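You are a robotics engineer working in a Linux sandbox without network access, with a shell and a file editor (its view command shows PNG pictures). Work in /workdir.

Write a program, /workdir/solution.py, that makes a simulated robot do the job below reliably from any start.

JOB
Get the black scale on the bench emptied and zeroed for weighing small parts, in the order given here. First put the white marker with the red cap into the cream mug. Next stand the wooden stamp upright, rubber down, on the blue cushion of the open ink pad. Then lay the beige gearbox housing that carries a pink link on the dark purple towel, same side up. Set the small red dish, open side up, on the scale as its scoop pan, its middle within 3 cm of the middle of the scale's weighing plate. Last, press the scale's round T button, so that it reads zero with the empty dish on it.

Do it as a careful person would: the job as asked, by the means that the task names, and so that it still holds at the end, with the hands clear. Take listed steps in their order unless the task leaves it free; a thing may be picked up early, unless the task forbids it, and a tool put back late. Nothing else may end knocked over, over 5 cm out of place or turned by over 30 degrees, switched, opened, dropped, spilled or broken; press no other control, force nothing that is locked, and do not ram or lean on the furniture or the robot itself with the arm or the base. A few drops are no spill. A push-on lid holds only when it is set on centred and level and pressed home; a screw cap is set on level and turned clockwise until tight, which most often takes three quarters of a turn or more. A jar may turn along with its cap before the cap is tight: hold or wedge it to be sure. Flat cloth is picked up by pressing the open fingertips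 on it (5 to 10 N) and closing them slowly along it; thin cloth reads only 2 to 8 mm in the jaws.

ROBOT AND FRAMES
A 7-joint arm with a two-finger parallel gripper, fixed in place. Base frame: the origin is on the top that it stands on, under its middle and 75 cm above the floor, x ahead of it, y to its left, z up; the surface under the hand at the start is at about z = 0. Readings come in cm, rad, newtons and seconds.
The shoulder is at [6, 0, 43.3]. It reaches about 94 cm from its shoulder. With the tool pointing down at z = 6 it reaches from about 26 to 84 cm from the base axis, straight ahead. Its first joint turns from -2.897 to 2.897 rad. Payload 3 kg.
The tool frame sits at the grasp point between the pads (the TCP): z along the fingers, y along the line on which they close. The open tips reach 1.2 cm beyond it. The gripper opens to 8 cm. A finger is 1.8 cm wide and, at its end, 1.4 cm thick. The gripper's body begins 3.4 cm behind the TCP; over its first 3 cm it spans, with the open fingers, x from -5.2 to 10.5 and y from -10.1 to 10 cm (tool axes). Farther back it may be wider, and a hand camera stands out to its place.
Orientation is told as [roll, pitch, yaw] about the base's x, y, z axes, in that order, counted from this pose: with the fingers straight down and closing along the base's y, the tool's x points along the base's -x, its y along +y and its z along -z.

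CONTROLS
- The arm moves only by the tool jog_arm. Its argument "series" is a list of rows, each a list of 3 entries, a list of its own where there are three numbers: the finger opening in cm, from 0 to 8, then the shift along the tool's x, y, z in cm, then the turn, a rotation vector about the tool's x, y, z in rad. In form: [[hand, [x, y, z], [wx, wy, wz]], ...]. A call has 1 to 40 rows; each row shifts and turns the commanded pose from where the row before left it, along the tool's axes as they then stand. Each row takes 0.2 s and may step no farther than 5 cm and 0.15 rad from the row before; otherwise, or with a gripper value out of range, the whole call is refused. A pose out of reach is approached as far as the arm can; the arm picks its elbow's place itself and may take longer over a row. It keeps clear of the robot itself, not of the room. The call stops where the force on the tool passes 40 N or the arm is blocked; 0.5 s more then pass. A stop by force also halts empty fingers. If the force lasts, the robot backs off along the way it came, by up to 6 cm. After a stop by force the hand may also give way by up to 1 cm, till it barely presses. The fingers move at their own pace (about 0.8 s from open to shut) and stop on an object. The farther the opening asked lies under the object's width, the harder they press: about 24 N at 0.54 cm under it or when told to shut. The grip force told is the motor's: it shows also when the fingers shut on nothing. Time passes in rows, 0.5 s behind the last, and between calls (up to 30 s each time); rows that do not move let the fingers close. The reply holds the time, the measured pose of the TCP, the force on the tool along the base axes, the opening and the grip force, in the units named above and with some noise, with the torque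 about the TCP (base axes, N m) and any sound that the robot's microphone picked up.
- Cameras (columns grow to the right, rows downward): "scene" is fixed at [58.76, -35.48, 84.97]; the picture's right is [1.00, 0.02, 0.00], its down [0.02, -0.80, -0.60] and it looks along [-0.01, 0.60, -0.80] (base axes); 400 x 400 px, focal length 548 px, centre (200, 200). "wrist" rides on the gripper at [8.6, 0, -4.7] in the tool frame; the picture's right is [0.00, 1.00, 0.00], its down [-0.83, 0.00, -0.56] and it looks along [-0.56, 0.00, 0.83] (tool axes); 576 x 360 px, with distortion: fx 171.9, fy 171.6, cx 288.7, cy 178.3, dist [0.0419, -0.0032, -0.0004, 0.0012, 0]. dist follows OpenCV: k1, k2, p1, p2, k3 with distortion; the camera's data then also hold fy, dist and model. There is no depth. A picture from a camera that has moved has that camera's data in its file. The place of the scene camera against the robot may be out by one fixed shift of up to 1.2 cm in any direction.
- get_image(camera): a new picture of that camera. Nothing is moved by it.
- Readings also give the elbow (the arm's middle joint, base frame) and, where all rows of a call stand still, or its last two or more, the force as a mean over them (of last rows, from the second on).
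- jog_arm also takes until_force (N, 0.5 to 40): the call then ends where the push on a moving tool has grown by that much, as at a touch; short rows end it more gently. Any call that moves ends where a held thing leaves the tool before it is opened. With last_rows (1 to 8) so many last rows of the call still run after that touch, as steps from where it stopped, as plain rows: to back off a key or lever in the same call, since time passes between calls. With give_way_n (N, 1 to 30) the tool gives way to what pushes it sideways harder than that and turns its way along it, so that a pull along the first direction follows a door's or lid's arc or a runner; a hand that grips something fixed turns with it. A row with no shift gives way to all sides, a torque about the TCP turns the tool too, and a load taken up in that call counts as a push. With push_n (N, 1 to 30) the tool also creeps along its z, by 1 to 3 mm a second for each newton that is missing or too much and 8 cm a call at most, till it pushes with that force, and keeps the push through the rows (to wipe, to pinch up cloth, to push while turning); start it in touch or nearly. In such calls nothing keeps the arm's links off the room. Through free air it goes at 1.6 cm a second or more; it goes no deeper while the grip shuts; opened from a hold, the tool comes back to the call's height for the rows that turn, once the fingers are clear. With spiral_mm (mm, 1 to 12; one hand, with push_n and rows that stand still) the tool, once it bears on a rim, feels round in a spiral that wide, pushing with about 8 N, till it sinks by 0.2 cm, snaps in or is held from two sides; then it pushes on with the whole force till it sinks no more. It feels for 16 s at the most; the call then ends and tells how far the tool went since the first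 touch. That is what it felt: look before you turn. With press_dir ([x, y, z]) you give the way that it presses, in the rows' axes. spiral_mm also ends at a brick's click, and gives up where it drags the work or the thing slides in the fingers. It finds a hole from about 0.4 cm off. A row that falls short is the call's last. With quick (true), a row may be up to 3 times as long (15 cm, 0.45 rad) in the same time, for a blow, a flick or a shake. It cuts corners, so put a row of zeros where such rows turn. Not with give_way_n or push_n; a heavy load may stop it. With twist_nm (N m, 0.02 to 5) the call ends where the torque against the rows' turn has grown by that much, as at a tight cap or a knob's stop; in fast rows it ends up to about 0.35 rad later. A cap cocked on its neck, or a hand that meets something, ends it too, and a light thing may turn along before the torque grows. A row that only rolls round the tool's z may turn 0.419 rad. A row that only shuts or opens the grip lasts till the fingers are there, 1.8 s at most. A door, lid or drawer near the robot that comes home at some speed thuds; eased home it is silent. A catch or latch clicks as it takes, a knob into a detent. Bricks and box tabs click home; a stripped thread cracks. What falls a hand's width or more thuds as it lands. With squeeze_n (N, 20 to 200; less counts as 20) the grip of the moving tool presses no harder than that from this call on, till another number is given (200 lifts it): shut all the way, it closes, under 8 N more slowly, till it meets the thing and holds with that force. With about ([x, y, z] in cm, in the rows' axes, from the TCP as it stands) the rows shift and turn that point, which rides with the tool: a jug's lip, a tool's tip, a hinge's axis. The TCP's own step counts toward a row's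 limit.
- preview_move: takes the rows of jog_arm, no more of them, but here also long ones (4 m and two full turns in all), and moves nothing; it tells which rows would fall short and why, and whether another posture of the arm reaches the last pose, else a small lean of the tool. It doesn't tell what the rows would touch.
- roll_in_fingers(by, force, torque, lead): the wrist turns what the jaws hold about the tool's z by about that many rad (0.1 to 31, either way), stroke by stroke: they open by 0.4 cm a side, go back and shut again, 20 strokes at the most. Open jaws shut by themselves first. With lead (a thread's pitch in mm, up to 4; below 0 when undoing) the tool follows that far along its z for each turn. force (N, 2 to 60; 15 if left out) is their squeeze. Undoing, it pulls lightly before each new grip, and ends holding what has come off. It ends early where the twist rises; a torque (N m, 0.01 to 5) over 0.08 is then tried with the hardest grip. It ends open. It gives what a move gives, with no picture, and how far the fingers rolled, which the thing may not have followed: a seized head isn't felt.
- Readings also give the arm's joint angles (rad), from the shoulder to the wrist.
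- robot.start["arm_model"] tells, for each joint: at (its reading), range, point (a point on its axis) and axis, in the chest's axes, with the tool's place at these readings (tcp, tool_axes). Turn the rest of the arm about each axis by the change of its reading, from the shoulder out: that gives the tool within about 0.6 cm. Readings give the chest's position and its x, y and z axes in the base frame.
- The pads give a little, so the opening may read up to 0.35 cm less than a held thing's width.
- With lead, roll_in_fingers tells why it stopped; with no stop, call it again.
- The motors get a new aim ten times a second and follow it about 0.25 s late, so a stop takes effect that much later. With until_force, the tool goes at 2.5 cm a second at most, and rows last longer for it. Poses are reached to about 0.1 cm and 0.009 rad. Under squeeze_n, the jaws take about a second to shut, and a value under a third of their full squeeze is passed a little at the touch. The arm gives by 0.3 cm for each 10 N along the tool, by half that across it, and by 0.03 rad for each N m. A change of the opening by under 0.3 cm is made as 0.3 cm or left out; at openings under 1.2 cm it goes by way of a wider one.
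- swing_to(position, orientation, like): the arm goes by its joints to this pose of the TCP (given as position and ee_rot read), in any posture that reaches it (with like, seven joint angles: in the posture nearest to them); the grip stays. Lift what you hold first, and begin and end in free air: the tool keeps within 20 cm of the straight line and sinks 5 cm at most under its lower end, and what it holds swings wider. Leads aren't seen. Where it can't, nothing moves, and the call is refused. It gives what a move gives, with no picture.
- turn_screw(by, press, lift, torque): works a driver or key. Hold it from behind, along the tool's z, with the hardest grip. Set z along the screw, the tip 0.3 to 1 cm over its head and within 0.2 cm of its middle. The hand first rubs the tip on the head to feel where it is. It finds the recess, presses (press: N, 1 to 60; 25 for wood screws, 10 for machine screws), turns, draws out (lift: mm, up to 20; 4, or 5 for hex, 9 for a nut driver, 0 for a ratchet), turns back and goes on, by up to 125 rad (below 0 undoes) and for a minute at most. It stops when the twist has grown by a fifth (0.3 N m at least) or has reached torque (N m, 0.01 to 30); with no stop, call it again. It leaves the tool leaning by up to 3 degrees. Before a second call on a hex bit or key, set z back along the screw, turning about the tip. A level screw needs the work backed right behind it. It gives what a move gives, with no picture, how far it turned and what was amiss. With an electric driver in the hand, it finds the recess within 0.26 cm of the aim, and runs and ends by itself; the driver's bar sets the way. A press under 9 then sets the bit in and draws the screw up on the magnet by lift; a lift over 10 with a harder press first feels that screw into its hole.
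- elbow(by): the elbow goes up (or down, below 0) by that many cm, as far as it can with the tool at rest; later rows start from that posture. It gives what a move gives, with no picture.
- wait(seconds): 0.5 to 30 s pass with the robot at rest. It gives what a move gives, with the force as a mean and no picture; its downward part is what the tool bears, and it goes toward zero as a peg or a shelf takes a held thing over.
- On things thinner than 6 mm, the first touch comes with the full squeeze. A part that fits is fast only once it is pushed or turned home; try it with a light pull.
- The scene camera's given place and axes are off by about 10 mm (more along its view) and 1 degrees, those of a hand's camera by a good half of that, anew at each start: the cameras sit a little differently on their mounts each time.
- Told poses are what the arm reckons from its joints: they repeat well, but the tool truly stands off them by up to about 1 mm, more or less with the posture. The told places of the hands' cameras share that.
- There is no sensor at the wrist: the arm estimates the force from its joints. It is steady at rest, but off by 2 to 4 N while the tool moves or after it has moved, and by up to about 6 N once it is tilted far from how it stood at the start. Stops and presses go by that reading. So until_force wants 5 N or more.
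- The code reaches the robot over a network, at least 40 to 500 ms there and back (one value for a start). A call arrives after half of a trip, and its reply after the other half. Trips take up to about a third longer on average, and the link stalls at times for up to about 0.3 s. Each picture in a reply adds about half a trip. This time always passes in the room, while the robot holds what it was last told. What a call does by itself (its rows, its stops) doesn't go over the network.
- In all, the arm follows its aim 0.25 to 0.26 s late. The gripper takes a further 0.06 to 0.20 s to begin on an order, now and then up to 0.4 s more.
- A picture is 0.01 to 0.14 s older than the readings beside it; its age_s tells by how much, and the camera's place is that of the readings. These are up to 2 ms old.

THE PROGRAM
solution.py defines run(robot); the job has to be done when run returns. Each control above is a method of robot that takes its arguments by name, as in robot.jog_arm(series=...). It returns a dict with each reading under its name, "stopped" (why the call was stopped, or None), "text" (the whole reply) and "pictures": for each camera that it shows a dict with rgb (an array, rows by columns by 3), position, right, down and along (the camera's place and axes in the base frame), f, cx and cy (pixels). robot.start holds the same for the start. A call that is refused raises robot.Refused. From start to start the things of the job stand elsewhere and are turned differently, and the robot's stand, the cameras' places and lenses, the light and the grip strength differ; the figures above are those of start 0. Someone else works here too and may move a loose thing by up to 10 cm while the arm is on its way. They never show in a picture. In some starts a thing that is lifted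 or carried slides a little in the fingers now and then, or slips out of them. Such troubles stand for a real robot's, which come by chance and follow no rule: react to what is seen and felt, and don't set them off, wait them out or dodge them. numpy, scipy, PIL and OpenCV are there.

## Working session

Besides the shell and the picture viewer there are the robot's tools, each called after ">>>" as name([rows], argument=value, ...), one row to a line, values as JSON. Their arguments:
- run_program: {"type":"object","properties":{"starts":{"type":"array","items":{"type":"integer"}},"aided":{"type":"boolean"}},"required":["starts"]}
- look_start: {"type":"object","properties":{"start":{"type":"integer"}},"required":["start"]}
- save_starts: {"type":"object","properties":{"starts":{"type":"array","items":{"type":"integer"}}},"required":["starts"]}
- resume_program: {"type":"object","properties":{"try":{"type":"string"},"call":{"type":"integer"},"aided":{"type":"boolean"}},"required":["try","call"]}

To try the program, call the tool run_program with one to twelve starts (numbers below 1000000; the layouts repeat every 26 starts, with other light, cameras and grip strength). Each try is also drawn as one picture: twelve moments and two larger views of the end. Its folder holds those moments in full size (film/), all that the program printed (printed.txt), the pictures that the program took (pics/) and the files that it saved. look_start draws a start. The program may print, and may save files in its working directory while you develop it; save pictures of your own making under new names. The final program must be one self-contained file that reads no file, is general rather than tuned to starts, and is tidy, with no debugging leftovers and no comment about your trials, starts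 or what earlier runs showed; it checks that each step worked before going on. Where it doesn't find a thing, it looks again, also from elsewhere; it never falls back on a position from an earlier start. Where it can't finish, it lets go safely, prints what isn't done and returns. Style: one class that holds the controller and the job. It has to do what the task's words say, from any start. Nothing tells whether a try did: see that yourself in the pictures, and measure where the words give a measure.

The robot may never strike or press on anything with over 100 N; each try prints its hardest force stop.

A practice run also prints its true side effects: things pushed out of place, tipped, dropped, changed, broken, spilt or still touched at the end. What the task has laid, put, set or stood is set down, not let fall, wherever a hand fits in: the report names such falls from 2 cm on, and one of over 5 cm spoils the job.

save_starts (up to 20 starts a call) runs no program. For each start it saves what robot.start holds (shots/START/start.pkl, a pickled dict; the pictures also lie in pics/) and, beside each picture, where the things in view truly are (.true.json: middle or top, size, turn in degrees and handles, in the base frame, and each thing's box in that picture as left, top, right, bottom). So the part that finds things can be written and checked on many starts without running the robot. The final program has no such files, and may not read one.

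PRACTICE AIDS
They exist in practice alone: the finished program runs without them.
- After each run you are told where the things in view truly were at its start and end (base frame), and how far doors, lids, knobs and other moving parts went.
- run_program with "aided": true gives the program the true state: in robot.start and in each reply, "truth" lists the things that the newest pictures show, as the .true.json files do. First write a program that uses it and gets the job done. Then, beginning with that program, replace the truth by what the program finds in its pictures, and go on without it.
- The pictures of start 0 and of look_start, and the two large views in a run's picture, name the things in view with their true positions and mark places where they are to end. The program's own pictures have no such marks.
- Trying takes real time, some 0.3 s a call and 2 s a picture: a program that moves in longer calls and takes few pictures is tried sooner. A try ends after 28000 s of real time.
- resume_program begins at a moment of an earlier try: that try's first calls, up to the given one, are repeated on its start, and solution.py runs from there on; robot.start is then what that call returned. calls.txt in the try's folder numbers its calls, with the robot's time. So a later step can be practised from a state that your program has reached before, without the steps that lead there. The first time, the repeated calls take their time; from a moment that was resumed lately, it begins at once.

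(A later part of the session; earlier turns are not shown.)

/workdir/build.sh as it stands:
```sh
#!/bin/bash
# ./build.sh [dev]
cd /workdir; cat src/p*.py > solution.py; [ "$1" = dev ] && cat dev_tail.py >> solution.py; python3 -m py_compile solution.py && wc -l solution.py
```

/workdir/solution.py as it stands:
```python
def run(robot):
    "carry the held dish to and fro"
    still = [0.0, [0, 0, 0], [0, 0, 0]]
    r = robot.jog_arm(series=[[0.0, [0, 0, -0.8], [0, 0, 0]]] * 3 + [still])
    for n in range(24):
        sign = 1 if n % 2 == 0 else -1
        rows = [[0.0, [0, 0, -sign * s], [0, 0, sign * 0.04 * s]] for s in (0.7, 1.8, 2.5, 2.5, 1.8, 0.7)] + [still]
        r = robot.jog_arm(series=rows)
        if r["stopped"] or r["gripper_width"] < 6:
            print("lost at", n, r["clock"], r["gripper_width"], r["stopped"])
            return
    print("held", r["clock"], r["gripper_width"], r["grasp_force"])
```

```bash
cd /workdir && ./build.sh && sed -n 1,430p solution.py
```

```text
1205 solution.py
"""Empty the bench scale, set the red dish on it and zero it.

Lengths are in cm, angles in rad, and poses are 4 x 4 matrices in the base frame.
Each thing is found by fitting the outline of its shape to its colour in the pictures.
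"""
from contextlib import suppress
from copy import copy
from itertools import combinations, product
from types import SimpleNamespace

import cv2
import numpy as np
from scipy.optimize import least_squares, minimize
from scipy.spatial.transform import Rotation, Slerp


def pose(position=(0, 0, 0), rotation=(0, 0, 0)):
    """A pose from a position and a rotation vector or matrix."""
    result = np.eye(4)
    rotation = np.asarray(rotation, float)
    result[:3, :3] = cv2.Rodrigues(rotation)[0] if rotation.ndim == 1 else rotation
    result[:3, 3] = position
    return result


def yawed(angle):
    return pose(rotation=(0, 0, angle))


def pitched(angle):
    return pose(rotation=(0, angle, 0))


def apply(frame, points):
    """Points (rows) moved by one pose or by a stack of poses."""
    points = np.asarray(points, float)
    if frame.ndim == 2:
        return points @ frame[:3, :3].T + frame[:3, 3]
    return points @ frame[:, :3, :3].transpose(0, 2, 1) + frame[:, None, :3, 3]


def rotation_vector(frame):
    return Rotation.from_matrix(frame[..., :3, :3]).as_rotvec()


def gap(first, second):
    """The distance and the angle between two poses."""
    step = np.linalg.inv(first) @ second
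    return np.linalg.norm(step[:3, 3]), np.linalg.norm(rotation_vector(step))


def above(frame, height):
    return pose((0, 0, height)) @ frame


def ramp(value, zero, one):
    return np.clip((value - zero) / (one - zero), 0, 1)


def solid(sections, colour=None, at=(0, 0)):
    """A convex part: a stack of circles (z, radius) or rounded rectangles (z, half x, half y, radius)."""
    sections = np.array([s if len(s) == 4 else (s[0], s[1], s[1], s[1]) for s in sections], float)
    angles = (np.arange(20) + 0.5) * np.pi / 10
    ring = np.c_[np.cos(angles), np.sin(angles)]
    points = np.vstack([np.c_[at + np.sign(ring) * (hx - r, hy - r) + r * ring, np.full(20, z)]
                        for z, hx, hy, r in sections])
    low, high = sections[:, 0].min(), sections[:, 0].max()
    hx, hy, radius = sections[:, 1:].max(0)
    return SimpleNamespace(points=points, colour=colour, radius=radius,
                           middle=np.array([*at, (low + high) / 2]), half=np.array([hx, hy, (high - low) / 2]))


def block(x, y, z, colour=None):
    """A box part from its ranges along the three axes."""
    return solid([(level, np.ptp(x) / 2, np.ptp(y) / 2, 0.05) for level in z], colour, (np.mean(x), np.mean(y)))


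def skin(part, spacing):
    """Points spread over the sides and the ends of a part."""
    rings = part.points.reshape(-1, 20, 3)
    middle = np.array([*part.middle[:2], 0])
    cores = [ring * (0, 0, 1) + middle for ring in (rings[0], rings[-1])]
    rings = [cores[0], *rings, cores[1]]
    points = []
    for low, high in zip(rings, rings[1:]):
        for share in np.linspace(0, 1, int(np.linalg.norm(high - low, axis=1).max() / spacing) + 2):
            ring = low + share * (high - low)
            for a, b in zip(ring, np.roll(ring, 1, axis=0)):
                points.append(np.linspace(a, b, int(np.linalg.norm(b - a) / spacing) + 1, endpoint=False))
    points = np.vstack(points)
    points = points[np.argsort(-np.abs(points - part.middle).sum(1))]
    return points[np.unique(np.floor((points - part.middle) / (0.8 * spacing)), axis=0, return_index=True)[1]]


def distance(place, part, points):
    """How far points lie outside the bounding prism of a placed part; below zero inside it."""
    out = np.abs(apply(np.linalg.inv(place), points) - part.middle) - part.half
    corner = out[..., :2] + part.radius
    side = np.linalg.norm(np.maximum(corner, 0), axis=-1) + np.minimum(corner.max(-1), 0) - part.radius
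    return np.hypot(np.maximum(side, 0), np.maximum(out[..., 2], 0)) + np.minimum(np.maximum(side, out[..., 2]), 0)


# The tool with its fingers straight down and closing along the base's y.
DOWN = pose(rotation=np.diag([-1.0, 1.0, -1.0]))
STILL = [[0.0, 0.0, 0.0], [0.0, 0.0, 0.0]]
OUT_OF_REACH = "out of reach"
SHOULDER = np.array([6.0, 0.0])
CAMERA_IN_TOOL = np.array([8.58, 0.0, -4.73])
OPEN_PADS = np.array([[-0.71, -4.93, 0.56], [-0.71, 4.93, 0.56]])
HAND = [solid([(-3.4, 2.0, 10.1, 0.8), (-5.5, 2.4, 10.4, 0.8), (-10.3, 3.0, 10.2, 1.0)]),
        block((-5.3, -2.6), (-1.6, 1.6), (-8.6, -4.6)),
        block((7.5, 11.2), (-1.7, 1.7), (-8.8, -4.6)),
        block((2.6, 7.6), (-0.7, 0.7), (-10.4, -7.2)),
        solid([(-10.3, 4.6), (-25.0, 5.2)]),
        block((-4.2, 4.2), (-9.5, -3.0), (-15.8, -11.3))]
STAND = block((-22.0, 16.5), (-15.0, 22.5), (0.0, 10.3))

SCALE_TOP, CUSHION_TOP, TOWEL_TOP, MUG_FLOOR, MUG_RIM = 1.8, 1.4, 0.5, 0.8, 9.5
KNOB_HEIGHT, MARKER_HALF = 6.15, 6.75
# Places on the scale, whose x points to the end with the display.
PLATE, DISPLAY, BUTTON = (-1.8, 0.0, SCALE_TOP), (8.6, 0.0, SCALE_TOP), (8.6, 5.5, 2.1)

# For each thing: its parts, the main one first, and its ways of resting on a level top.
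SHAPES = {
    "scale": [solid([(0.5, 10.8, 8.3, 2.0), (1.3, 11.0, 8.5, 2.0), (SCALE_TOP, 11.0, 8.5, 2.0)], "black")],
    "marker": [solid([(1.75, 1.0), (6.4, 1.0), (MARKER_HALF, 0.75)], "red"),
               solid([(-MARKER_HALF, 0.75), (-5.95, 0.88)], "red"),
               solid([(-5.95, 0.9), (1.75, 0.9)], "white")],
    "stamp": [solid([(0.35, 3.1, 1.6, 0.3), (2.0, 3.1, 1.6, 0.3)], "wood"),
              solid([(2.0, 0.8), (3.6, 0.7)], "wood"),
              solid([(3.6, 0.7), (5.6, 1.45), (6.2, 1.53), (6.8, 1.4), (7.4, 0.85), (7.8, 0.1)], "wood"),
              block((-2.9, 2.9), (-1.4, 1.4), (0.0, 0.35))],
    "housing": [solid([(0.0, 5.95, 2.58, 0.6), (2.15, 5.95, 2.58, 0.6)], "beige")],
    "dish": [solid([(0.0, 4.7, 3.2, 0.7), (2.5, 5.0, 3.5, 0.9)], "red")],
    "mug": [solid([(0.0, 3.5), (0.8, 3.8), (MUG_RIM, 3.9)], "cream"),
            block((3.7, 6.6), (-0.6, 0.6), (7.0, 8.2), "cream"),
            block((3.7, 6.6), (-0.6, 0.6), (2.2, 3.4), "cream"),
            block((6.5, 7.6), (-0.6, 0.6), (3.2, 7.4), "cream")],
    "pad": [solid([(CUSHION_TOP - 0.05, 4.8, 2.9, 0.2), (CUSHION_TOP, 4.8, 2.9, 0.2)], "blue"),
            block((-5.5, 5.5), (-3.6, 3.6), (0.0, 1.6))],
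    "towel": [solid([(0.0, 11.5), (TOWEL_TOP, 11.5)], "purple")],
    "stowed marker": [solid([(MUG_RIM, 5.5), (14.0, 5.5)])],
}
RESTS = {name: [pose()] for name in SHAPES} | {
    "marker": [pose((0, 0, 0.93), (0, np.pi / 2, 0))],
    "stamp": [pose(), pose((0, 3.5, 1.6), (np.pi / 2, 0, 0)), pose((-3.0, 0, 3.6), (0, 1.91, 0))],
}
# The mark that tells a thing's ends apart, and the thing from its like: colour, middle, half size and least share.
MARKS = {"scale": ("green", DISPLAY, (1.0, 2.8), 0.25), "housing": ("pink", (2.5, 0.0, 2.2), (2.5, 3.0), 0.02)}
TARGETS = {"marker": "mug", "stamp": "pad", "housing": "towel", "dish": "scale"}

GOOD_FIT, FAIR_FIT = 0.62, 0.4
# Plain patches of colour have look-alikes, so these things must fit better to be taken for found.
SURE_FITS = {"pad": 0.8, "dish": 0.7}
# How high the empty hand and each carried thing pass over the bench. The top-heavy stamp is kept low.
HAND_FLOOR = 14.0
LOAD_FLOORS = {"marker": 5.5, "stamp": 3.0, "housing": 5.5, "dish": 4.0}
TRIES = 10
ZOOM = 2


class ScaleJob:
    """The controller and the job."""

    def __init__(self, robot):
        self.robot = robot
        self.state = robot.start
        self.arm = {key: np.array(value, float) for key, value in robot.start["arm_model"].items()}
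        self.chest = pose(robot.start["chest position"], np.array(robot.start["chest axes"]).T)
        self.opening = 8.0
        self.things = {}
        self.sightings = {}
        self.held = None
        self.in_hand = None
        self.load_bias = pose()
        self.grasp = None
        self.picked_at = None
        self.setbacks = {}
        self.handled = set()
        self.first_scene = None
        self.calibrated = False
        self.camera_offset, self.camera_mount = pose(), pose()
        self.bench_greys = {"wrist": [], "scene": []}
        self.hand_points = np.vstack([skin(part, 1.3) for part in HAND])

    # ------------------------------------------------------------------ the arm

    @property
    def tool(self):
        return pose(self.state["position"], Rotation.from_euler("xyz", self.state["ee_rot"]).as_matrix()) @ DOWN

    @property
    def joints(self):
        return np.array(self.state["joint angles"], float)

    @staticmethod
    def fingers(opening):
        """The convex parts of both fingers."""
        parts = []
        for side in (-1, 1):
            inner = side * opening / 2
            tip, neck, root = (block((-half, half), (inner, inner + side * thickness), span) for half, thickness, span
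                               in ((0.95, 1.42, (-0.5, 1.2)), (1.0, 1.42, (-2.0, -0.5)), (1.05, 2.65, (-3.6, -2.0))))
            neck.points[:20, 1] += side * 1.2
            parts += [tip, neck, root]
        return parts

    def forward(self, joints):
        """For rows of joint angles: the tool's poses, the joints' axes and a point on each axis."""
        frame = np.tile(self.chest, (len(joints), 1, 1))
        axes, points = [], []
        for axis, point, angles in zip(self.arm["axis"], self.arm["point"], (joints - self.arm["at"]).T):
            axis = axis / np.linalg.norm(axis)
            axes.append(frame[:, :3, :3] @ axis)
            points.append(frame[:, :3, :3] @ point + frame[:, :3, 3])
            step = np.tile(np.eye(4), (len(joints), 1, 1))
            step[:, :3, :3] = Rotation.from_rotvec(np.outer(angles, axis)).as_matrix()
            step[:, :3, 3] = point - step[:, :3, :3] @ point
            frame = frame @ step
        return frame @ pose(self.arm["tcp"], self.arm["tool_axes"].T), np.stack(axes, 1), np.stack(points, 1)

    @staticmethod
    def heading(tools):
        """The azimuth of tool poses about the shoulder, and the wrist's spin against it."""
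        upright = tools @ DOWN
        azimuth = np.arctan2(tools[..., 1, 3] - SHOULDER[1], tools[..., 0, 3] - SHOULDER[0])
        yaw = np.arctan2(upright[..., 1, 0] - upright[..., 0, 1], upright[..., 0, 0] + upright[..., 1, 1])
        return azimuth, (yaw - azimuth + 0.75 * np.pi) % (2 * np.pi) - 0.75 * np.pi

    def to_polar(self, tool):
        """A tool pose as azimuth, radius and height about the shoulder, the wrist's spin and two leans."""
        azimuth, spin = self.heading(tool)
        lean = rotation_vector(yawed(-azimuth) @ tool @ DOWN @ yawed(-spin))[:2]
        return np.array([azimuth, np.linalg.norm(tool[:2, 3] - SHOULDER), tool[2, 3], spin, *lean])

    @staticmethod
    def from_polar(azimuth, radius, height, spin, *lean):
        return pose((*SHOULDER, height), (0, 0, azimuth)) @ pose((radius, 0, 0), (*lean, 0)) @ yawed(spin) @ DOWN

    def solve(self, tools):
        """Joint angles, elbow up, for some tool poses, and their margin to the joints' ends (-1 out of reach)."""
        low, high = self.arm["range"].T
        azimuth, spin = self.heading(tools)
        joints = np.tile([0, 0.6, 0, 1.8, 0, 0.6, 0], (len(tools), 1))
        joints[:, 0], joints[:, 6] = azimuth, -spin
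        for turn in range(45):
            frames, axes, points = self.forward(joints)
            error = np.hstack([(tools - frames)[:, :3, 3] / 30, rotation_vector(tools @ np.linalg.inv(frames))])
            rates = np.concatenate([np.cross(axes, frames[:, None, :3, 3] - points) / 30, axes], 2)
            pull = joints * (0, 0, -0.2 * (turn < 25), 0, 0, 0, 0)
            rest = error[..., None] - rates.transpose(0, 2, 1) @ pull[..., None]
            step = (rates @ np.linalg.solve(rates.transpose(0, 2, 1) @ rates + 2e-3 * np.eye(6), rest))[..., 0] + pull
            joints = np.clip(joints + step / np.maximum(1, np.abs(step).max(1, keepdims=True) / 0.3), low, high)
        margin = np.minimum(joints - low, high - joints).min(1)
        return joints, np.where(np.linalg.norm(error, axis=1) < 0.002, margin, -1.0)

    # ------------------------------------------------------------------ keeping clear

    @property
    def floor(self):
        return LOAD_FLOORS.get(self.held, HAND_FLOOR)

    def obstacles(self, *but):
        known = [(place, part) for name, place in self.things.items() if name not in but for part in SHAPES[name]]
        return [(pose(), STAND), *known]

    def finger_points(self, opening):
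        return np.vstack([part.points[np.arange(40) % 5 == 2] for part in self.fingers(opening)])

    def headroom(self, tools, floor):
        """How far each tool pose must rise for the hand and its load to pass over a floor and the known things."""
        points = [self.hand_points, self.finger_points(self.grasp.width if self.held else self.opening)]
        if self.held:
            points += [apply(self.in_hand, skin(part, 1.3)) for part in SHAPES[self.held]]
        points = apply(tools, np.vstack(points))
        rise = floor - points[..., 2].min(1)
        for place, part in self.obstacles(self.held):
            level = points * (1, 1, 0) + apply(place, part.middle) * (0, 0, 1)
            lack = apply(place, part.points)[:, 2].max() + 1.5 - points[..., 2]
            rise = np.maximum(rise, np.where(distance(place, part, level) < 2.0, lack, 0).max(1))
        return np.maximum(rise, 0)

    def raised(self, tool, floor=0.0):
        return above(tool, self.headroom(tool[None], floor)[0])

    def strain(self, tools):
        """The cost of tool poses for their lean and their nearness to the arm's limits; endless out of reach."""
        cost = np.where(tools[:, 2, 2] < -0.35, 2.0 * (1 + tools[:, 2, 2]), np.inf)
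        cost += ramp(np.linalg.norm(tools[:, :2, 3] - SHOULDER, axis=1), 33, 22) ** 2
        for stretch, beyond in ((0.0, np.inf), (0.006, 1.0)):
            left = np.flatnonzero(np.isfinite(cost))
            if len(left):
                trials = tools[left]
                trials[:, :2, 3] += stretch * (trials[:, :2, 3] - SHOULDER)
                margin = self.solve(trials)[1]
                cost[left] += np.where(margin < 0.04, beyond, ramp(margin, 0.35, 0.04) ** 2)
        return cost

    def crowding(self, tools, opening, name):
        """The cost of tool poses at a thing for their nearness to all else; endless if the hand would touch."""
        cost = ramp(apply(tools, self.hand_points)[..., 2].min(1), 9.0, 3.0) ** 2
        tips = np.vstack([skin(part, 0.6) for part in self.fingers(opening)])
        for points, least, ample, weight in ((tips, 0.1, 0.9, 1.5), (self.hand_points, 0.5, 3.0, 3.0)):
            points = apply(tools, points)
            gaps = np.array([points[..., 2].min(1)] + [distance(*part, points).min(1) for part in self.obstacles(name)])
            cost += np.where(gaps < least, np.inf, weight * ramp(gaps, ample, least) ** 2).sum(0)
        return cost

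    # ------------------------------------------------------------------ moving

    def jog(self, rows, **options):
        """Run rows; tells why they were stopped, if they were. Raises if the load has left the hand."""
        self.state = self.robot.jog_arm(series=[[self.opening, *row] for row in rows], **options)
        shut = self.held and self.state["gripper_width"] < 0.5 * self.grasp.width - 0.2
        if shut or self.held and "left the tool" in str(self.state["stopped"]):
            name, self.held = self.held, None
            self.things[name] = self.tool @ self.in_hand
            self.sightings.pop(name, None)
            raise RuntimeError(f"the {name} slipped out of the fingers")
        return self.state["stopped"]

    def grip(self, opening):
        self.opening = opening
        self.jog([STILL] * 3)

    def move(self, path, pace=None, **options):
        """Go through some tool poses by at most pace cm a row, easing in and out; tells why it ended early."""
        pace = pace or (2.5 if self.held else 4.5)
        path = np.array([self.tool, *path])
        sizes = [max(np.array(gap(a, b)) / (pace, min(0.14, 0.04 * pace))) + 1e-6 for a, b in zip(path, path[1:])]
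        marks = np.cumsum([0, *sizes])
        for ends in np.lib.stride_tricks.sliding_window_view(np.linspace(0, marks[-1], int(marks[-1] / 35) + 2), 2):
            steps = np.r_[0, 0.3, 0.7, np.ones(max(0, int(np.ptp(ends)) - 1)), 0.7, 0.3]
            times = np.minimum(ends[0] + np.ptp(ends) * np.cumsum(steps) / steps.sum(), marks[-1])
            turns = Slerp(marks, Rotation.from_matrix(path[:, :3, :3]))(times).as_matrix()
            places = np.transpose([np.interp(times, marks, path[:, axis, 3]) for axis in range(3)])
            frames = [self.tool, *(pose(*pair) for pair in zip(places[1:], turns[1:]))]
            changes = [np.linalg.inv(a) @ b for a, b in zip(frames, frames[1:])]
            rows = [[change[:3, 3].tolist(), rotation_vector(change).tolist()] for change in changes]
            if self.jog(rows + [STILL], **options):
                return self.state["stopped"]
            if np.any(np.array(gap(self.tool, frames[-1])) > (1.5, 0.08)):
                return OUT_OF_REACH
        return None

    def route(self, goal):
        """Tool poses that lead round the shoulder to a goal, high enough to clear everything."""
        start, end = self.to_polar(self.tool), self.to_polar(goal)
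        count = int((np.abs(end - start) * (max(start[1], end[1]), 1, 1, 12, 12, 12)).sum() / 2.5) + 2
        path = np.array([self.from_polar(*polar) for polar in np.linspace(start, end, count)])
        heights = np.pad(path[:, 2, 3] + self.headroom(path, self.floor), 1, "edge")
        heights = np.max([heights[:-2], heights[1:-1], heights[2:]], 0)
        path[:, 2, 3] = np.minimum(np.maximum.accumulate(heights), np.maximum.accumulate(heights[::-1])[::-1])
        return path

    def travel(self, goal, exact=True):
        """Rise clear of everything and go to a tool pose, by way of an easy posture if the arm's reach demands it."""
        azimuth, _, height, spin = self.to_polar(goal)[:4]
        for stop in (goal, self.raised(self.from_polar(azimuth, 58.0, height, spin, 0, 0), HAND_FLOOR), goal):
            path = self.route(stop)
            if path[0, 2, 3] > self.tool[2, 3] + 1.0:
                self.move(path[:1])
            hindrance = self.move([*path, stop])
            if hindrance not in (None, OUT_OF_REACH):
                raise RuntimeError(f"the arm was held up on its way ({hindrance})")
            self.untwist()
            if stop is goal and (hindrance is None or not exact and gap(self.tool, goal)[0] < 8):
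                return
        if exact:
            raise RuntimeError("a pose was out of the arm's reach")

    def untwist(self):
        """Bring the elbow back over the arm's plane if it has wandered off, when there is room to do so."""
        if abs(self.joints[2]) < 0.7 or self.held or self.headroom(self.tool[None], HAND_FLOOR - 1)[0] > 0:
            return
        tool = self.tool
        high = self.raised(tool, HAND_FLOOR + 10)
        (joints,), (margin,) = self.solve(high[None])
        if margin > 0 and not self.move([high]):
            with suppress(self.robot.Refused):
                self.state = self.robot.swing_to(position=self.state["position"], orientation=self.state["ee_rot"],
                                                 like=joints.tolist())
            self.move([tool])

    def settle(self, goal):
        """Take up the last millimetres to a tool pose close by."""
        for _ in range(3):
            if np.all(np.array(gap(self.tool, goal)) < (0.12, 0.012)):
                return
            self.move([goal], 1.0)
        if np.any(np.array(gap(self.tool, goal)) > (0.35, 0.04)):
            raise RuntimeError("the arm fell short of its pose")

    def lower(self, goal, force=6.0):
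        """Go down to a tool pose, slowly at the end, and stop at a touch; tells the height that is left."""
        for height, pace in ((1.2, 0.5), (0.0, 0.15)):
            if self.tool[2, 3] > goal[2, 3] + height and self.move([above(goal, height)], pace, until_force=force):
                break
        return self.tool[2, 3] - goal[2, 3]
    # ------------------------------------------------------------------ pictures

    def picture(self, camera="wrist"):
        for view in sum(self.sightings.values(), []):
            view.maps.clear()
        return self.make_view(camera, self.robot.get_image(camera=camera)["pictures"][camera])

    def make_view(self, camera, data):
        """A picture with its camera's pose, the robot's state, and its colours against the bench's grey."""
        axes = Rotation.from_matrix(np.array([data["right"], data["down"], data["along"]]).T).as_matrix()
        view = SimpleNamespace(camera=camera, rgb=np.asarray(data["rgb"]), told=pose(data["position"], axes),
                               focal=np.array([data["f"], data.get("fy", data["f"])]),
                               centre=np.array([data["cx"], data["cy"]]), dist=np.array(data.get("dist", np.zeros(5))),
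                               tool=self.tool, hidden=self.robot_parts(camera))
        self.aim(view)
        image = cv2.resize(view.rgb.astype(np.float32), None, fx=ZOOM, fy=ZOOM, interpolation=cv2.INTER_LINEAR)
        image = cv2.GaussianBlur(image, (0, 0), 0.5 * ZOOM)
        points = self.grid(SHOULDER, 95, 1.0, 0.0)
        near = np.linalg.norm(points - view.pose[:3, 3], axis=-1) < 2.2 * view.pose[2, 3]
        usable = near & self.in_reach(points) & (points[..., 0] > 0) & (self.sample(view, view.free, points) > 0.9)
        greys, known, level = self.sample(view, image, points)[usable], self.bench_greys[camera], 0.0
        if len(greys) > 300:
            light = greys.min(1)
            low, high = np.percentile(light, [65, 93])
            known.append(np.median(greys[(light >= low) & (light <= high)], axis=0))
            level = known[-1][1]
        grey = np.median(sorted(known, key=min)[-5:], axis=0) if known else np.full(3, 170, np.float32)
        view.image = image / (grey * max(level / grey[1], 0.75)).astype(np.float32)
        return view

    def robot_parts(self, camera):
```

```bash
cd /workdir && sed -n 431,830p solution.py
```

```text
        """The corners of the convex parts of the robot that may stand in a camera's way."""
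        parts = self.fingers(self.state["gripper_width"])
        parts += [block((1.0, 2.2), (-10, 10), (-4.5, -3.4))] if camera == "wrist" else HAND
        corners = [apply(self.tool, part.points) for part in parts]
        if camera == "scene":
            joints = [(*SHOULDER, 10.0), *self.forward(self.joints[None])[2][0, 1:]]
            ball = solid([(-7.0, 3.5), (-3.5, 7.0), (3.5, 7.0), (7.0, 3.5)]).points
            corners += [STAND.points] + [np.vstack([ball + a, ball + b]) for a, b in zip(joints, joints[1:])]
        return corners

    def aim(self, view, hide_load=True):
        """Give a view its corrected camera pose and mask the pixels that the robot and its load hide."""
        view.pose, border = view.told, 2
        if view.camera == "wrist":
            view.pose, border = self.camera_offset @ view.told @ self.camera_mount, 4 if self.calibrated else 20
        free = np.ones(np.array(view.rgb.shape[:2]) * ZOOM, np.uint8)
        load = [apply(view.tool @ self.in_hand, part.points + 0.2 * np.sign(part.points - part.middle))
                for part in (SHAPES[self.held] if self.held and hide_load else [])]
        for points in view.hidden + load:
            if ((points - view.pose[:3, 3]) @ view.pose[:3, 2]).min() > 0.5:
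                cv2.fillConvexPoly(free, cv2.convexHull(self.project(view, points).astype(np.int32)), 0)
        view.free = cv2.erode(free, np.ones((2 * border * ZOOM + 1,) * 2, np.uint8)).astype(np.float32)
        view.maps = {}

    @staticmethod
    def project(view, points):
        """The pixels, in the enlarged picture, at which points show."""
        local = (points - view.pose[:3, 3]) @ view.pose[:3, :3]
        flat = local[..., :2] / np.maximum(local[..., 2:], 1e-3)
        square = (flat ** 2).sum(-1, keepdims=True)
        k1, k2, p1, p2 = view.dist[:4]
        inner = np.minimum(square, 5.0)
        bent = flat * (1 + k1 * inner + k2 * inner ** 2)
        bent += (2 * flat * (flat @ (p2, p1))[..., None] + square * (p2, p1)) * (square < 5.0)
        return (np.clip(bent, -9, 9) * view.focal + view.centre + 0.5) * ZOOM - 0.5

    def sample(self, view, image, points):
        """An enlarged picture's values at a grid of points; zero outside the picture."""
        pixels = self.project(view, points).astype(np.float32)
        return cv2.remap(image, pixels[..., 0], pixels[..., 1], cv2.INTER_LINEAR)

    @staticmethod
    def grid(middle, half, step, height):
        """A level grid of points, laid out like a map: columns along x, rows against y."""
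        half_x, half_y = np.broadcast_to(half, 2)
        x, y = np.meshgrid(np.arange(-half_x, half_x, step), np.arange(half_y, -half_y, -step))
        return np.stack([x + middle[0], y + middle[1], np.full_like(x, height)], -1)

    @staticmethod
    def in_reach(points):
        on_stand = (np.abs(points[..., :2] - STAND.middle[:2]) < STAND.half[:2]).all(-1)
        return (np.linalg.norm(points[..., :2] - SHOULDER, axis=-1) < 98) & ~on_stand & (points[..., 0] > -15)

    @staticmethod
    def evidence(view, colour):
        """For each pixel: up to 1 where it has the colour, down to -1 where not, 0 where the robot hides it."""
        if colour in view.maps:
            return view.maps[colour]
        red, green, blue = cv2.split(view.image)
        value = np.maximum(np.maximum(red, green), blue)
        chroma = value - np.minimum(np.minimum(red, green), blue)
        hue = np.degrees(np.arctan2(1.732 * (green - blue), 2 * red - green - blue))
        saturation = chroma / (value + 0.02)
        tinted = ramp(saturation, 0.2, 0.35) * ramp(chroma, 0.08, 0.16)

        def band(quantity, low, high, edge):
            return ramp(quantity, low - edge, low + edge) * ramp(quantity, high + edge, high - edge)

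        member = {
            "black": lambda: ramp(value, 0.62, 0.42) * (1 - tinted),
            "red": lambda: band(hue, -6, 14, 3) * ramp(saturation, 0.4, 0.52) * ramp(chroma, 0.1, 0.3),
            "pink": lambda: band(hue, -22, 8, 5) * ramp(saturation, 0.2, 0.35) * ramp(value, 0.6, 0.8),
            "purple": lambda: band(hue, -28, 10, 4) * band(saturation, 0.22, 0.5, 0.04) * ramp(value, 0.85, 0.75),
            "wood": lambda: band(hue, 19, 32.5, 2) * ramp(saturation, 0.22, 0.4) * ramp(chroma, 0.07, 0.2),
            "beige": lambda: band(hue, 31.5, 42, 2) * ramp(saturation, 0.16, 0.3) * ramp(chroma, 0.06, 0.18),
            "cream": lambda: band(hue, 35, 52, 3) * band(saturation, 0.165, 0.5, 0.035) * ramp(chroma, 0.03, 0.07),
            "white": lambda: ramp(red - blue, 0.02, 0.06) * ramp(saturation, 0.26, 0.18) * ramp(value, 0.45, 0.65),
            "green": lambda: band(hue, 50, 120, 5) * ramp(green - blue, 0.02, 0.05) * ramp(value, 0.35, 0.5),
            "blue": lambda: band(hue, -155, -122, 5) * ramp(saturation, 0.2, 0.4) * ramp(chroma, 0.12, 0.3),
        }[colour]()
        against = 1 - {"black": 1.0, "white": 0.0}.get(colour, 0.6) * tinted
        view.maps[colour] = ((member - (1 - member) * against) * view.free).astype(np.float32)
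        return view.maps[colour]

    # ------------------------------------------------------------------ calibration

    def matches(self, views, middle):
        """For each two views: their told poses, each with its rays to the features that both show near a spot."""
        step, half, height = 0.12, 26, 2.0
        points = self.grid(middle, half, step, height)
        sift = cv2.SIFT_create(1200, contrastThreshold=0.02)
        features = []
        for view in views:
            grey = np.clip(self.sample(view, view.image.mean(2), points) * 180, 0, 255).astype(np.uint8)
            near = np.linalg.norm(points - view.pose[:3, 3], axis=-1) < 2 * (view.pose[2, 3] - height)
            mask = (near & (self.sample(view, view.free, points) > 0.99)).astype(np.uint8)
            keys, marks = sift.detectAndCompute(grey, cv2.erode(mask, np.ones((9, 9), np.uint8)))
            if len(keys) > 10:
                places = points[0, 0] + (np.array([(*key.pt, 0) for key in keys]) - 0.25) * (step, -step, 0)
                rays = (places - view.pose[:3, 3]) @ view.pose[:3, :3]
                features.append(SimpleNamespace(
                    told=view.told, places=places, rays=rays / np.linalg.norm(rays, axis=1, keepdims=True),
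                    marks=marks / np.linalg.norm(marks, axis=1, keepdims=True),
                    angles=np.radians([key.angle for key in keys])))
        pairs = []
        for a, b in combinations(features, 2):
            unlike = np.sqrt(np.maximum(0, 2 - 2 * a.marks @ b.marks.T))
            unlike[np.linalg.norm(a.places[:, None] - b.places, axis=2) > 4.5] = 2
            unlike[np.cos(a.angles[:, None] - b.angles) < 0.9] = 2
            best, ranked = unlike.argmin(1), np.sort(unlike, 1)
            sure = (ranked[:, 0] < np.minimum(0.5, 0.75 * ranked[:, 1])) & (unlike.argmin(0)[best] == range(len(best)))
            pairs.append((a.told, a.rays[sure], b.told, b.rays[best[sure]]))
        return pairs

    def pad_pixels(self, views):
        """Where the middles of the black finger pads show: unlike their background, they stay dark in all views."""
        light = np.sort([view.image.max(2) for view in views], axis=0)[-2]
        dark = cv2.morphologyEx((light < 0.4).astype(np.uint8), cv2.MORPH_OPEN, np.ones((15, 15), np.uint8))
        sizes, middles = cv2.connectedComponentsWithStats(dark)[2:]
        middles = middles[(sizes[:, cv2.CC_STAT_AREA] > 2500) & (sizes[:, cv2.CC_STAT_AREA] < 20000)]
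        return [min(middles, key=lambda middle: np.linalg.norm(middle - pixel), default=pixel)
                for pixel in self.project(views[0], apply(views[0].tool, OPEN_PADS))]

    def calibrate(self, views, middle):
        """Correct the hand camera's mount by its own fingers and by features' rays; tells if enough of these meet."""
        offset = np.mean([view.told[:3, 3] - apply(view.tool, CAMERA_IN_TOOL) for view in views], axis=0)
        self.camera_offset = pose(-offset)
        pads = np.mean([apply(np.linalg.inv(self.camera_offset @ view.told) @ view.tool, OPEN_PADS)
                        for view in views], axis=0)
        pairs, pad_pixels, lens = self.matches(views, middle), self.pad_pixels(views), copy(views[0])

        def misses(mount):
            result = [np.zeros(1)]
            for told_a, rays_a, told_b, rays_b in pairs:
                a, b = told_a @ mount, told_b @ mount
                normal = np.cross(rays_a @ a[:3, :3].T, rays_b @ b[:3, :3].T)
                span = np.linalg.norm(a[:3, 3] - middle) + np.linalg.norm(b[:3, 3] - middle)
                result.append(normal @ (b - a)[:3, 3] / np.linalg.norm(normal, axis=1) / span)
            return np.concatenate(result)

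        def softened(miss):
            return np.sign(miss) * np.sqrt(np.log1p(miss ** 2))

        def residuals(change, tolerance):
            lens.pose = pose(change[:3], change[3:])
            pad_misses = (self.project(lens, pads) - pad_pixels).ravel() / (5000 * tolerance)
            return np.r_[softened(misses(lens.pose) / tolerance), 6 * softened(pad_misses), change / usual]

        change, usual = np.zeros(6), np.array([0.6, 0.6, 0.9, 0.012, 0.012, 0.012])
        for tolerance in (0.01, 0.003, 0.001):
            change = least_squares(residuals, change, x_scale=usual, args=(tolerance,)).x
        self.camera_mount = pose(change[:3], change[3:])
        self.calibrated = (np.abs(misses(self.camera_mount)) < 0.002).sum() >= 50
        for view in views:
            self.aim(view)
        return self.calibrated

    # ------------------------------------------------------------------ fitting shapes

    @staticmethod
    def descend(cost, start, size):
        simplex = np.vstack([start, start + size * np.eye(len(start))])
        options = {"initial_simplex": simplex, "xatol": size / 15, "fatol": np.inf, "maxfev": 50 * len(start)}
        return minimize(cost, start, method="Nelder-Mead", options=options).x

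    def silhouette(self, view, parts, place, border=0):
        """The window of the picture in which some parts of a thing show, and their mask in it."""
        pixels = self.project(view, apply(place, np.vstack([part.points for part in parts])))
        size = view.free.shape[::-1]
        low = np.clip(pixels.min(0).astype(int) - border - 1, 0, size)
        high = np.clip(pixels.max(0).astype(int) + border + 2, 0, size)
        mask = np.zeros((high - low)[::-1], np.uint8)
        if mask.size:
            pixels = np.rint((pixels - low) * 16).astype(np.int32)
            for corners in np.split(pixels, np.cumsum([len(part.points) for part in parts])[:-1]):
                cv2.fillConvexPoly(mask, cv2.convexHull(corners), 1, shift=4)
        return np.s_[low[1]:high[1], low[0]:high[0]], mask

    @staticmethod
    def by_colour(name):
        colours = dict.fromkeys(part.colour for part in SHAPES[name] if part.colour)
        return [(colour, [part for part in SHAPES[name] if part.colour == colour]) for colour in colours]

    def overlap(self, name, place, views):
        """The evidence for a thing's colours, summed over its outline in the pictures."""
        total = 0.0
        for view, (colour, parts) in product(views, self.by_colour(name)):
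            window, mask = self.silhouette(view, parts, place)
            if mask.size:
                total += cv2.mean(self.evidence(view, colour)[window], mask)[0] * cv2.countNonZero(mask)
        return total

    def quality(self, name, place, views, in_view=0.35):
        """How much of its outline a thing's colours fill, less how much they spill over; None if it is out of view."""
        results = []
        for view in views:
            pixels_per_cm = ZOOM * view.focal[0] / np.linalg.norm(place[:3, 3] - view.pose[:3, 3])
            inner, outer = int(0.15 * pixels_per_cm) + 2, int(0.9 * pixels_per_cm) + 4
            fills = []
            for colour, parts in self.by_colour(name):
                window, mask = self.silhouette(view, parts, place, outer)
                corners = self.project(view, apply(place, parts[0].points)).astype(np.float32)
                free = view.free[window] > 0
                if mask[free].sum() <= in_view * max(mask.sum(), cv2.contourArea(cv2.convexHull(corners))):
                    break
                seen = self.evidence(view, colour)[window]
                outside = cv2.distanceTransform(1 - mask, cv2.DIST_L2, 3)
                around = seen[free & (outside > inner) & (outside <= outer)]
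                spill = (around > 0.3).mean() if around.size and colour not in ("white", "purple") else 0.0
                inside = seen[free & (mask > 0)]
                fills.append(min((inside > -0.05).mean(), 2.5 * (inside > 0).mean()) - spill)
            if fills:
                results.append(np.mean(fills))
        return float(np.mean(results)) if results else None

    def fit(self, name, place, views, freedoms=(0, 1, 5), frame=None, sizes=(0.8, 0.25)):
        """Move a thing along some freedoms of a frame (shifts 0 to 2, turns 3 to 5) till it fits the pictures best."""
        if frame is None:
            frame = pose(apply(place, SHAPES[name][0].middle))
        inner = np.linalg.inv(frame) @ place

        def moved(amounts):
            change = np.zeros(6)
            change[list(freedoms)] = amounts
            return frame @ pose(change[:3], change[3:] / 5) @ inner

        amounts = np.zeros(len(freedoms))
        for size in sizes:
            amounts = self.descend(lambda trial: -self.overlap(name, moved(trial), views), amounts, size)
        return moved(amounts)

    def support(self, name, point):
        """The height of the known top under a point."""
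        for other, half, height in (("scale", (11.0, 8.5), SCALE_TOP), ("pad", (5.5, 3.6), CUSHION_TOP),
                                    ("towel", (11.0, 11.0), TOWEL_TOP)):
            if other in self.things and name in TARGETS:
                if (np.abs(apply(np.linalg.inv(self.things[other]), point)[:2]) < half).all():
                    return height
        return 0.0

    def seeds(self, name, views, middle, radius, count):
        """The spots within a radius of the middle that stand out most in a thing's main colour."""
        main, step = SHAPES[name][0], 0.4
        height = apply(RESTS[name][0], main.middle)[2] + self.support(name, (*middle[:2], 0))
        points = self.grid(middle, radius + 8, step, height)
        colour = sum(self.sample(view, np.maximum(self.evidence(view, main.colour), 0), points) for view in views)
        colour /= np.maximum(1, sum(self.sample(view, view.free, points) for view in views))
        width = 0.7 * np.sqrt(np.prod(np.sort(main.half)[1:])) / step
        contrast = cv2.GaussianBlur(colour, (0, 0), width) - cv2.GaussianBlur(colour, (0, 0), 2 * width)
        peaks = (contrast == cv2.dilate(contrast, np.ones((7, 7)))) & (contrast > 0.04) & self.in_reach(points)
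        peaks &= np.linalg.norm(points[..., :2] - middle[:2], axis=-1) < radius
        spots = list(points[peaks][np.argsort(-contrast[peaks])[:count]])
        return spots or [np.array([*middle[:2], height])]

    def search(self, name, views, middle=SHOULDER, radius=98, count=6):
        """The poses, best first and each with its quality, in which a resting thing fits the pictures."""
        main, found = SHAPES[name][0], []

        def laid(rest, spot, angle, anchor=main.middle):
            place = yawed(angle) @ rest
            place[:2, 3] += (spot - apply(place, anchor))[:2]
            place[2, 3] += self.support(name, place[:3, 3])
            return place

        def score(place):
            return self.overlap(name, place, views)

        for spot, rest in product(self.seeds(name, views, middle, radius, count), RESTS[name]):
            trials = [laid(rest, spot, angle) for angle in (0.0, 1.05, 2.1)]
            if rest is not RESTS[name][0]:
                trials = [laid(rest, spot, angle, part.middle)
                          for angle, part in product(np.arange(16) * np.pi / 8, SHAPES[name])]
            place = max((self.fit(name, trial, views, sizes=(1.5,)) for trial in sorted(trials, key=score)[-3:]),
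                        key=score)
            spot, start = apply(place, main.middle), rotation_vector(place @ np.linalg.inv(rest))[2]
            place = max((laid(rest, spot, start + angle) for angle in np.arange(48) * np.pi / 24), key=score)
            place = self.fit(name, place, views, sizes=(0.6, 0.2))
            if self.in_reach(place[:3, 3]):
                found.append((self.quality(name, place, views) or 0.0, place))
        return sorted(found, key=lambda item: -item[0])

    def propped(self, name, place, views):
        """The pose that fits the pictures best if a thing lies askew, as over an edge, rather than level."""
        points = np.vstack([skin(part, 0.8) for part in SHAPES[name]])
        for freedoms in ((0, 1, 2, 3, 4) if name == "marker" else range(6),) * 2:
            place = self.fit(name, place, views, freedoms, place @ pose(points.mean(0)), (0.7, 0.3))
            lift = max(self.support(name, point) - point[2] for point in apply(place, points))
            place = self.fit(name, above(place, lift if lift > -0.6 else 0.0), views, sizes=(0.3,))
        return place

    def marked(self, name, place, views):
        """The pose turned so that the thing's mark lies on its +x side; None if it lacks that mark."""
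        if name not in MARKS:
            return place
        colour, middle, half, least = MARKS[name]
        patch = self.grid(middle, half, 0.2, middle[2])

        def share(trial):
            return max((self.sample(view, self.evidence(view, colour), apply(trial, patch)) > 0.2).mean()
                       for view in views)

        best = max(place, place @ yawed(np.pi), key=share)
        return best if share(best) >= least else None

    # ------------------------------------------------------------------ finding things

    def look(self, spot, spin=None, tilt=0.0, span=26.0):
        """Take a picture of a spot from about span cm, with the wrist's spin and outward tilt near those asked."""
        azimuth = np.arctan2(*(spot[:2] - SHOULDER)[::-1])
        spin = np.clip(self.heading(self.tool)[1], -1.2, 2.9) if spin is None else spin
        sight = CAMERA_IN_TOOL + span * np.array([-0.37, 0.45 if self.held else 0.0, 0.93])
        tools = np.array([pose(spot, (0, 0, azimuth)) @ pitched(-tilt - change) @ yawed(spin) @ DOWN @ pose(-sight)
                          for change in sorted(np.arange(-0.8, 0.81, 0.1), key=abs)])
        tools[:, 2, 3] += self.headroom(tools, self.floor)
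        usable = (self.solve(tools)[1] > 0.2) & (np.linalg.norm(tools[:, :2, 3] - SHOULDER, axis=1) > 32)
        if usable.any():
            self.travel(tools[usable][0], exact=False)
        return self.picture()

    def second_look(self, spot):
        """Take a picture of a spot with the wrist a quarter turn from where it is."""
        spin = self.heading(self.tool)[1]
        return self.look(spot, spin - 1.5 if spin > 0.8 else spin + 1.5)

    def likes(self, name, views, *where):
        """Spots where single pictures show something like a thing: the best fits, and those with its mark, first."""
        found = [(quality + (self.marked(name, place, [view]) is not None), apply(place, SHAPES[name][0].middle))
                 for view in views for quality, place in self.search(name, [view], *where) if quality > FAIR_FIT]
        return [spot for _, spot in sorted(found, key=lambda like: -like[0])]

    def spots(self, name):
        """Where to look for a thing: where it was, where the scene camera shows its like, then all over the bench."""
        if name in self.things:
            yield self.things[name][:3, 3] * (1, 1, 0)
        yield from self.likes(name, [self.picture("scene"), self.first_scene])
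        for radius, azimuths in ((72, np.arange(-1.2, 1.3, 0.4)), (42, np.arange(1.9, -1.6, -0.55))):
            yield from (self.from_polar(azimuth, radius, 0, 0, 0, 0)[:3, 3] for azimuth in azimuths)

    def recognise(self, name, views, spot, radius):
        """Note a thing's pose if the pictures show it well within a radius of a spot; tells if they do."""
        for quality, place in self.search(name, views, spot, radius, 4):
            if name in self.handled and quality > 0.25 and len(views) > 1:
                askew = self.propped(name, place, views)
                if self.overlap(name, askew, views) > 1.06 * abs(self.overlap(name, place, views)):
                    quality, place = self.quality(name, askew, views) or 0.0, askew
            expected = name in self.things and gap(self.things[name], place)[0] < 25
            least = GOOD_FIT if expected else SURE_FITS.get(name, GOOD_FIT)
            place = self.marked(name, place, views) if quality > least else None
            if place is not None:
                self.things[name], self.sightings[name] = place, views[-3:] if name in (*TARGETS, "towel") else []
                return True
        return False

    def locate(self, name):
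        """Find a thing with the hand camera, from two sides."""
        visited = []
        for spot in self.spots(name):
            if all(np.linalg.norm((spot - other)[:2]) > 6 for other in visited):
                visited.append(spot)
                view = self.look(spot)
                if any(self.inspect(name, like, view) for like in self.likes(name, [view], spot, 22, 4)[:2]):
                    return
        raise LookupError(f"the {name} was not found")

    def inspect(self, name, spot, view):
        """Whether more pictures confirm the thing at a spot. The first ones also calibrate the camera."""
        if self.calibrated:
            second = self.second_look(spot)
            return (self.recognise(name, [view, second], spot, 6)
                    or self.recognise(name, [second, self.second_look(spot)], spot, 6))
        views = [self.look(spot + shift, spin, tilt, span) for shift, spin, tilt, span in (
            ((0, 5, 0), 0.0, 0.1, 30), ((-5, 0, 0), 1.5, 0.4, 24), ((3, -5, 0), 1.57, -0.1, 32),
            ((0, 0, 0), 3.0, 0.45, 23), ((-3, 3, 0), 3.0, 0.0, 28))]
        if not (self.calibrate(views, spot) and self.recognise(name, views, spot, 8)):
            self.calibrated = False
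        for other in TARGETS if self.calibrated else ():
            self.recognise(other, views, spot, 20)
        return self.calibrated

    def still_there(self, name, view):
        """Whether a new picture shows a thing where it was; if so, it refines the pose of a thing to be taken."""
        old = self.things[name]
        if name not in TARGETS:
            return (self.quality(name, old, [view], in_view=0.02) or 0.0) > 0.55
        new = self.fit(name, old, [view])
        if np.any(np.array(gap(old, new)) > (1.0, 0.2)) or (self.quality(name, new, [view]) or 0.0) < FAIR_FIT:
            return False
        self.sightings[name] = [*self.sightings[name][-2:], view]
        self.things[name] = self.fit(name, old, self.sightings[name], sizes=(0.4, 0.2))
        return True

    def others_moved(self, name, view):
        """Whether a picture shows that things next to this one were moved; it notes their new poses."""
        moved = False
        for other in set(self.sightings) - {name, "towel"}:
            old = self.things[other]
            quality = self.quality(other, old, [view]) if gap(old, self.things[name])[0] < 25 else None
            if quality is not None and quality < FAIR_FIT and self.recognise(other, [view], old[:3, 3], 13):
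                moved = True
        return moved
```

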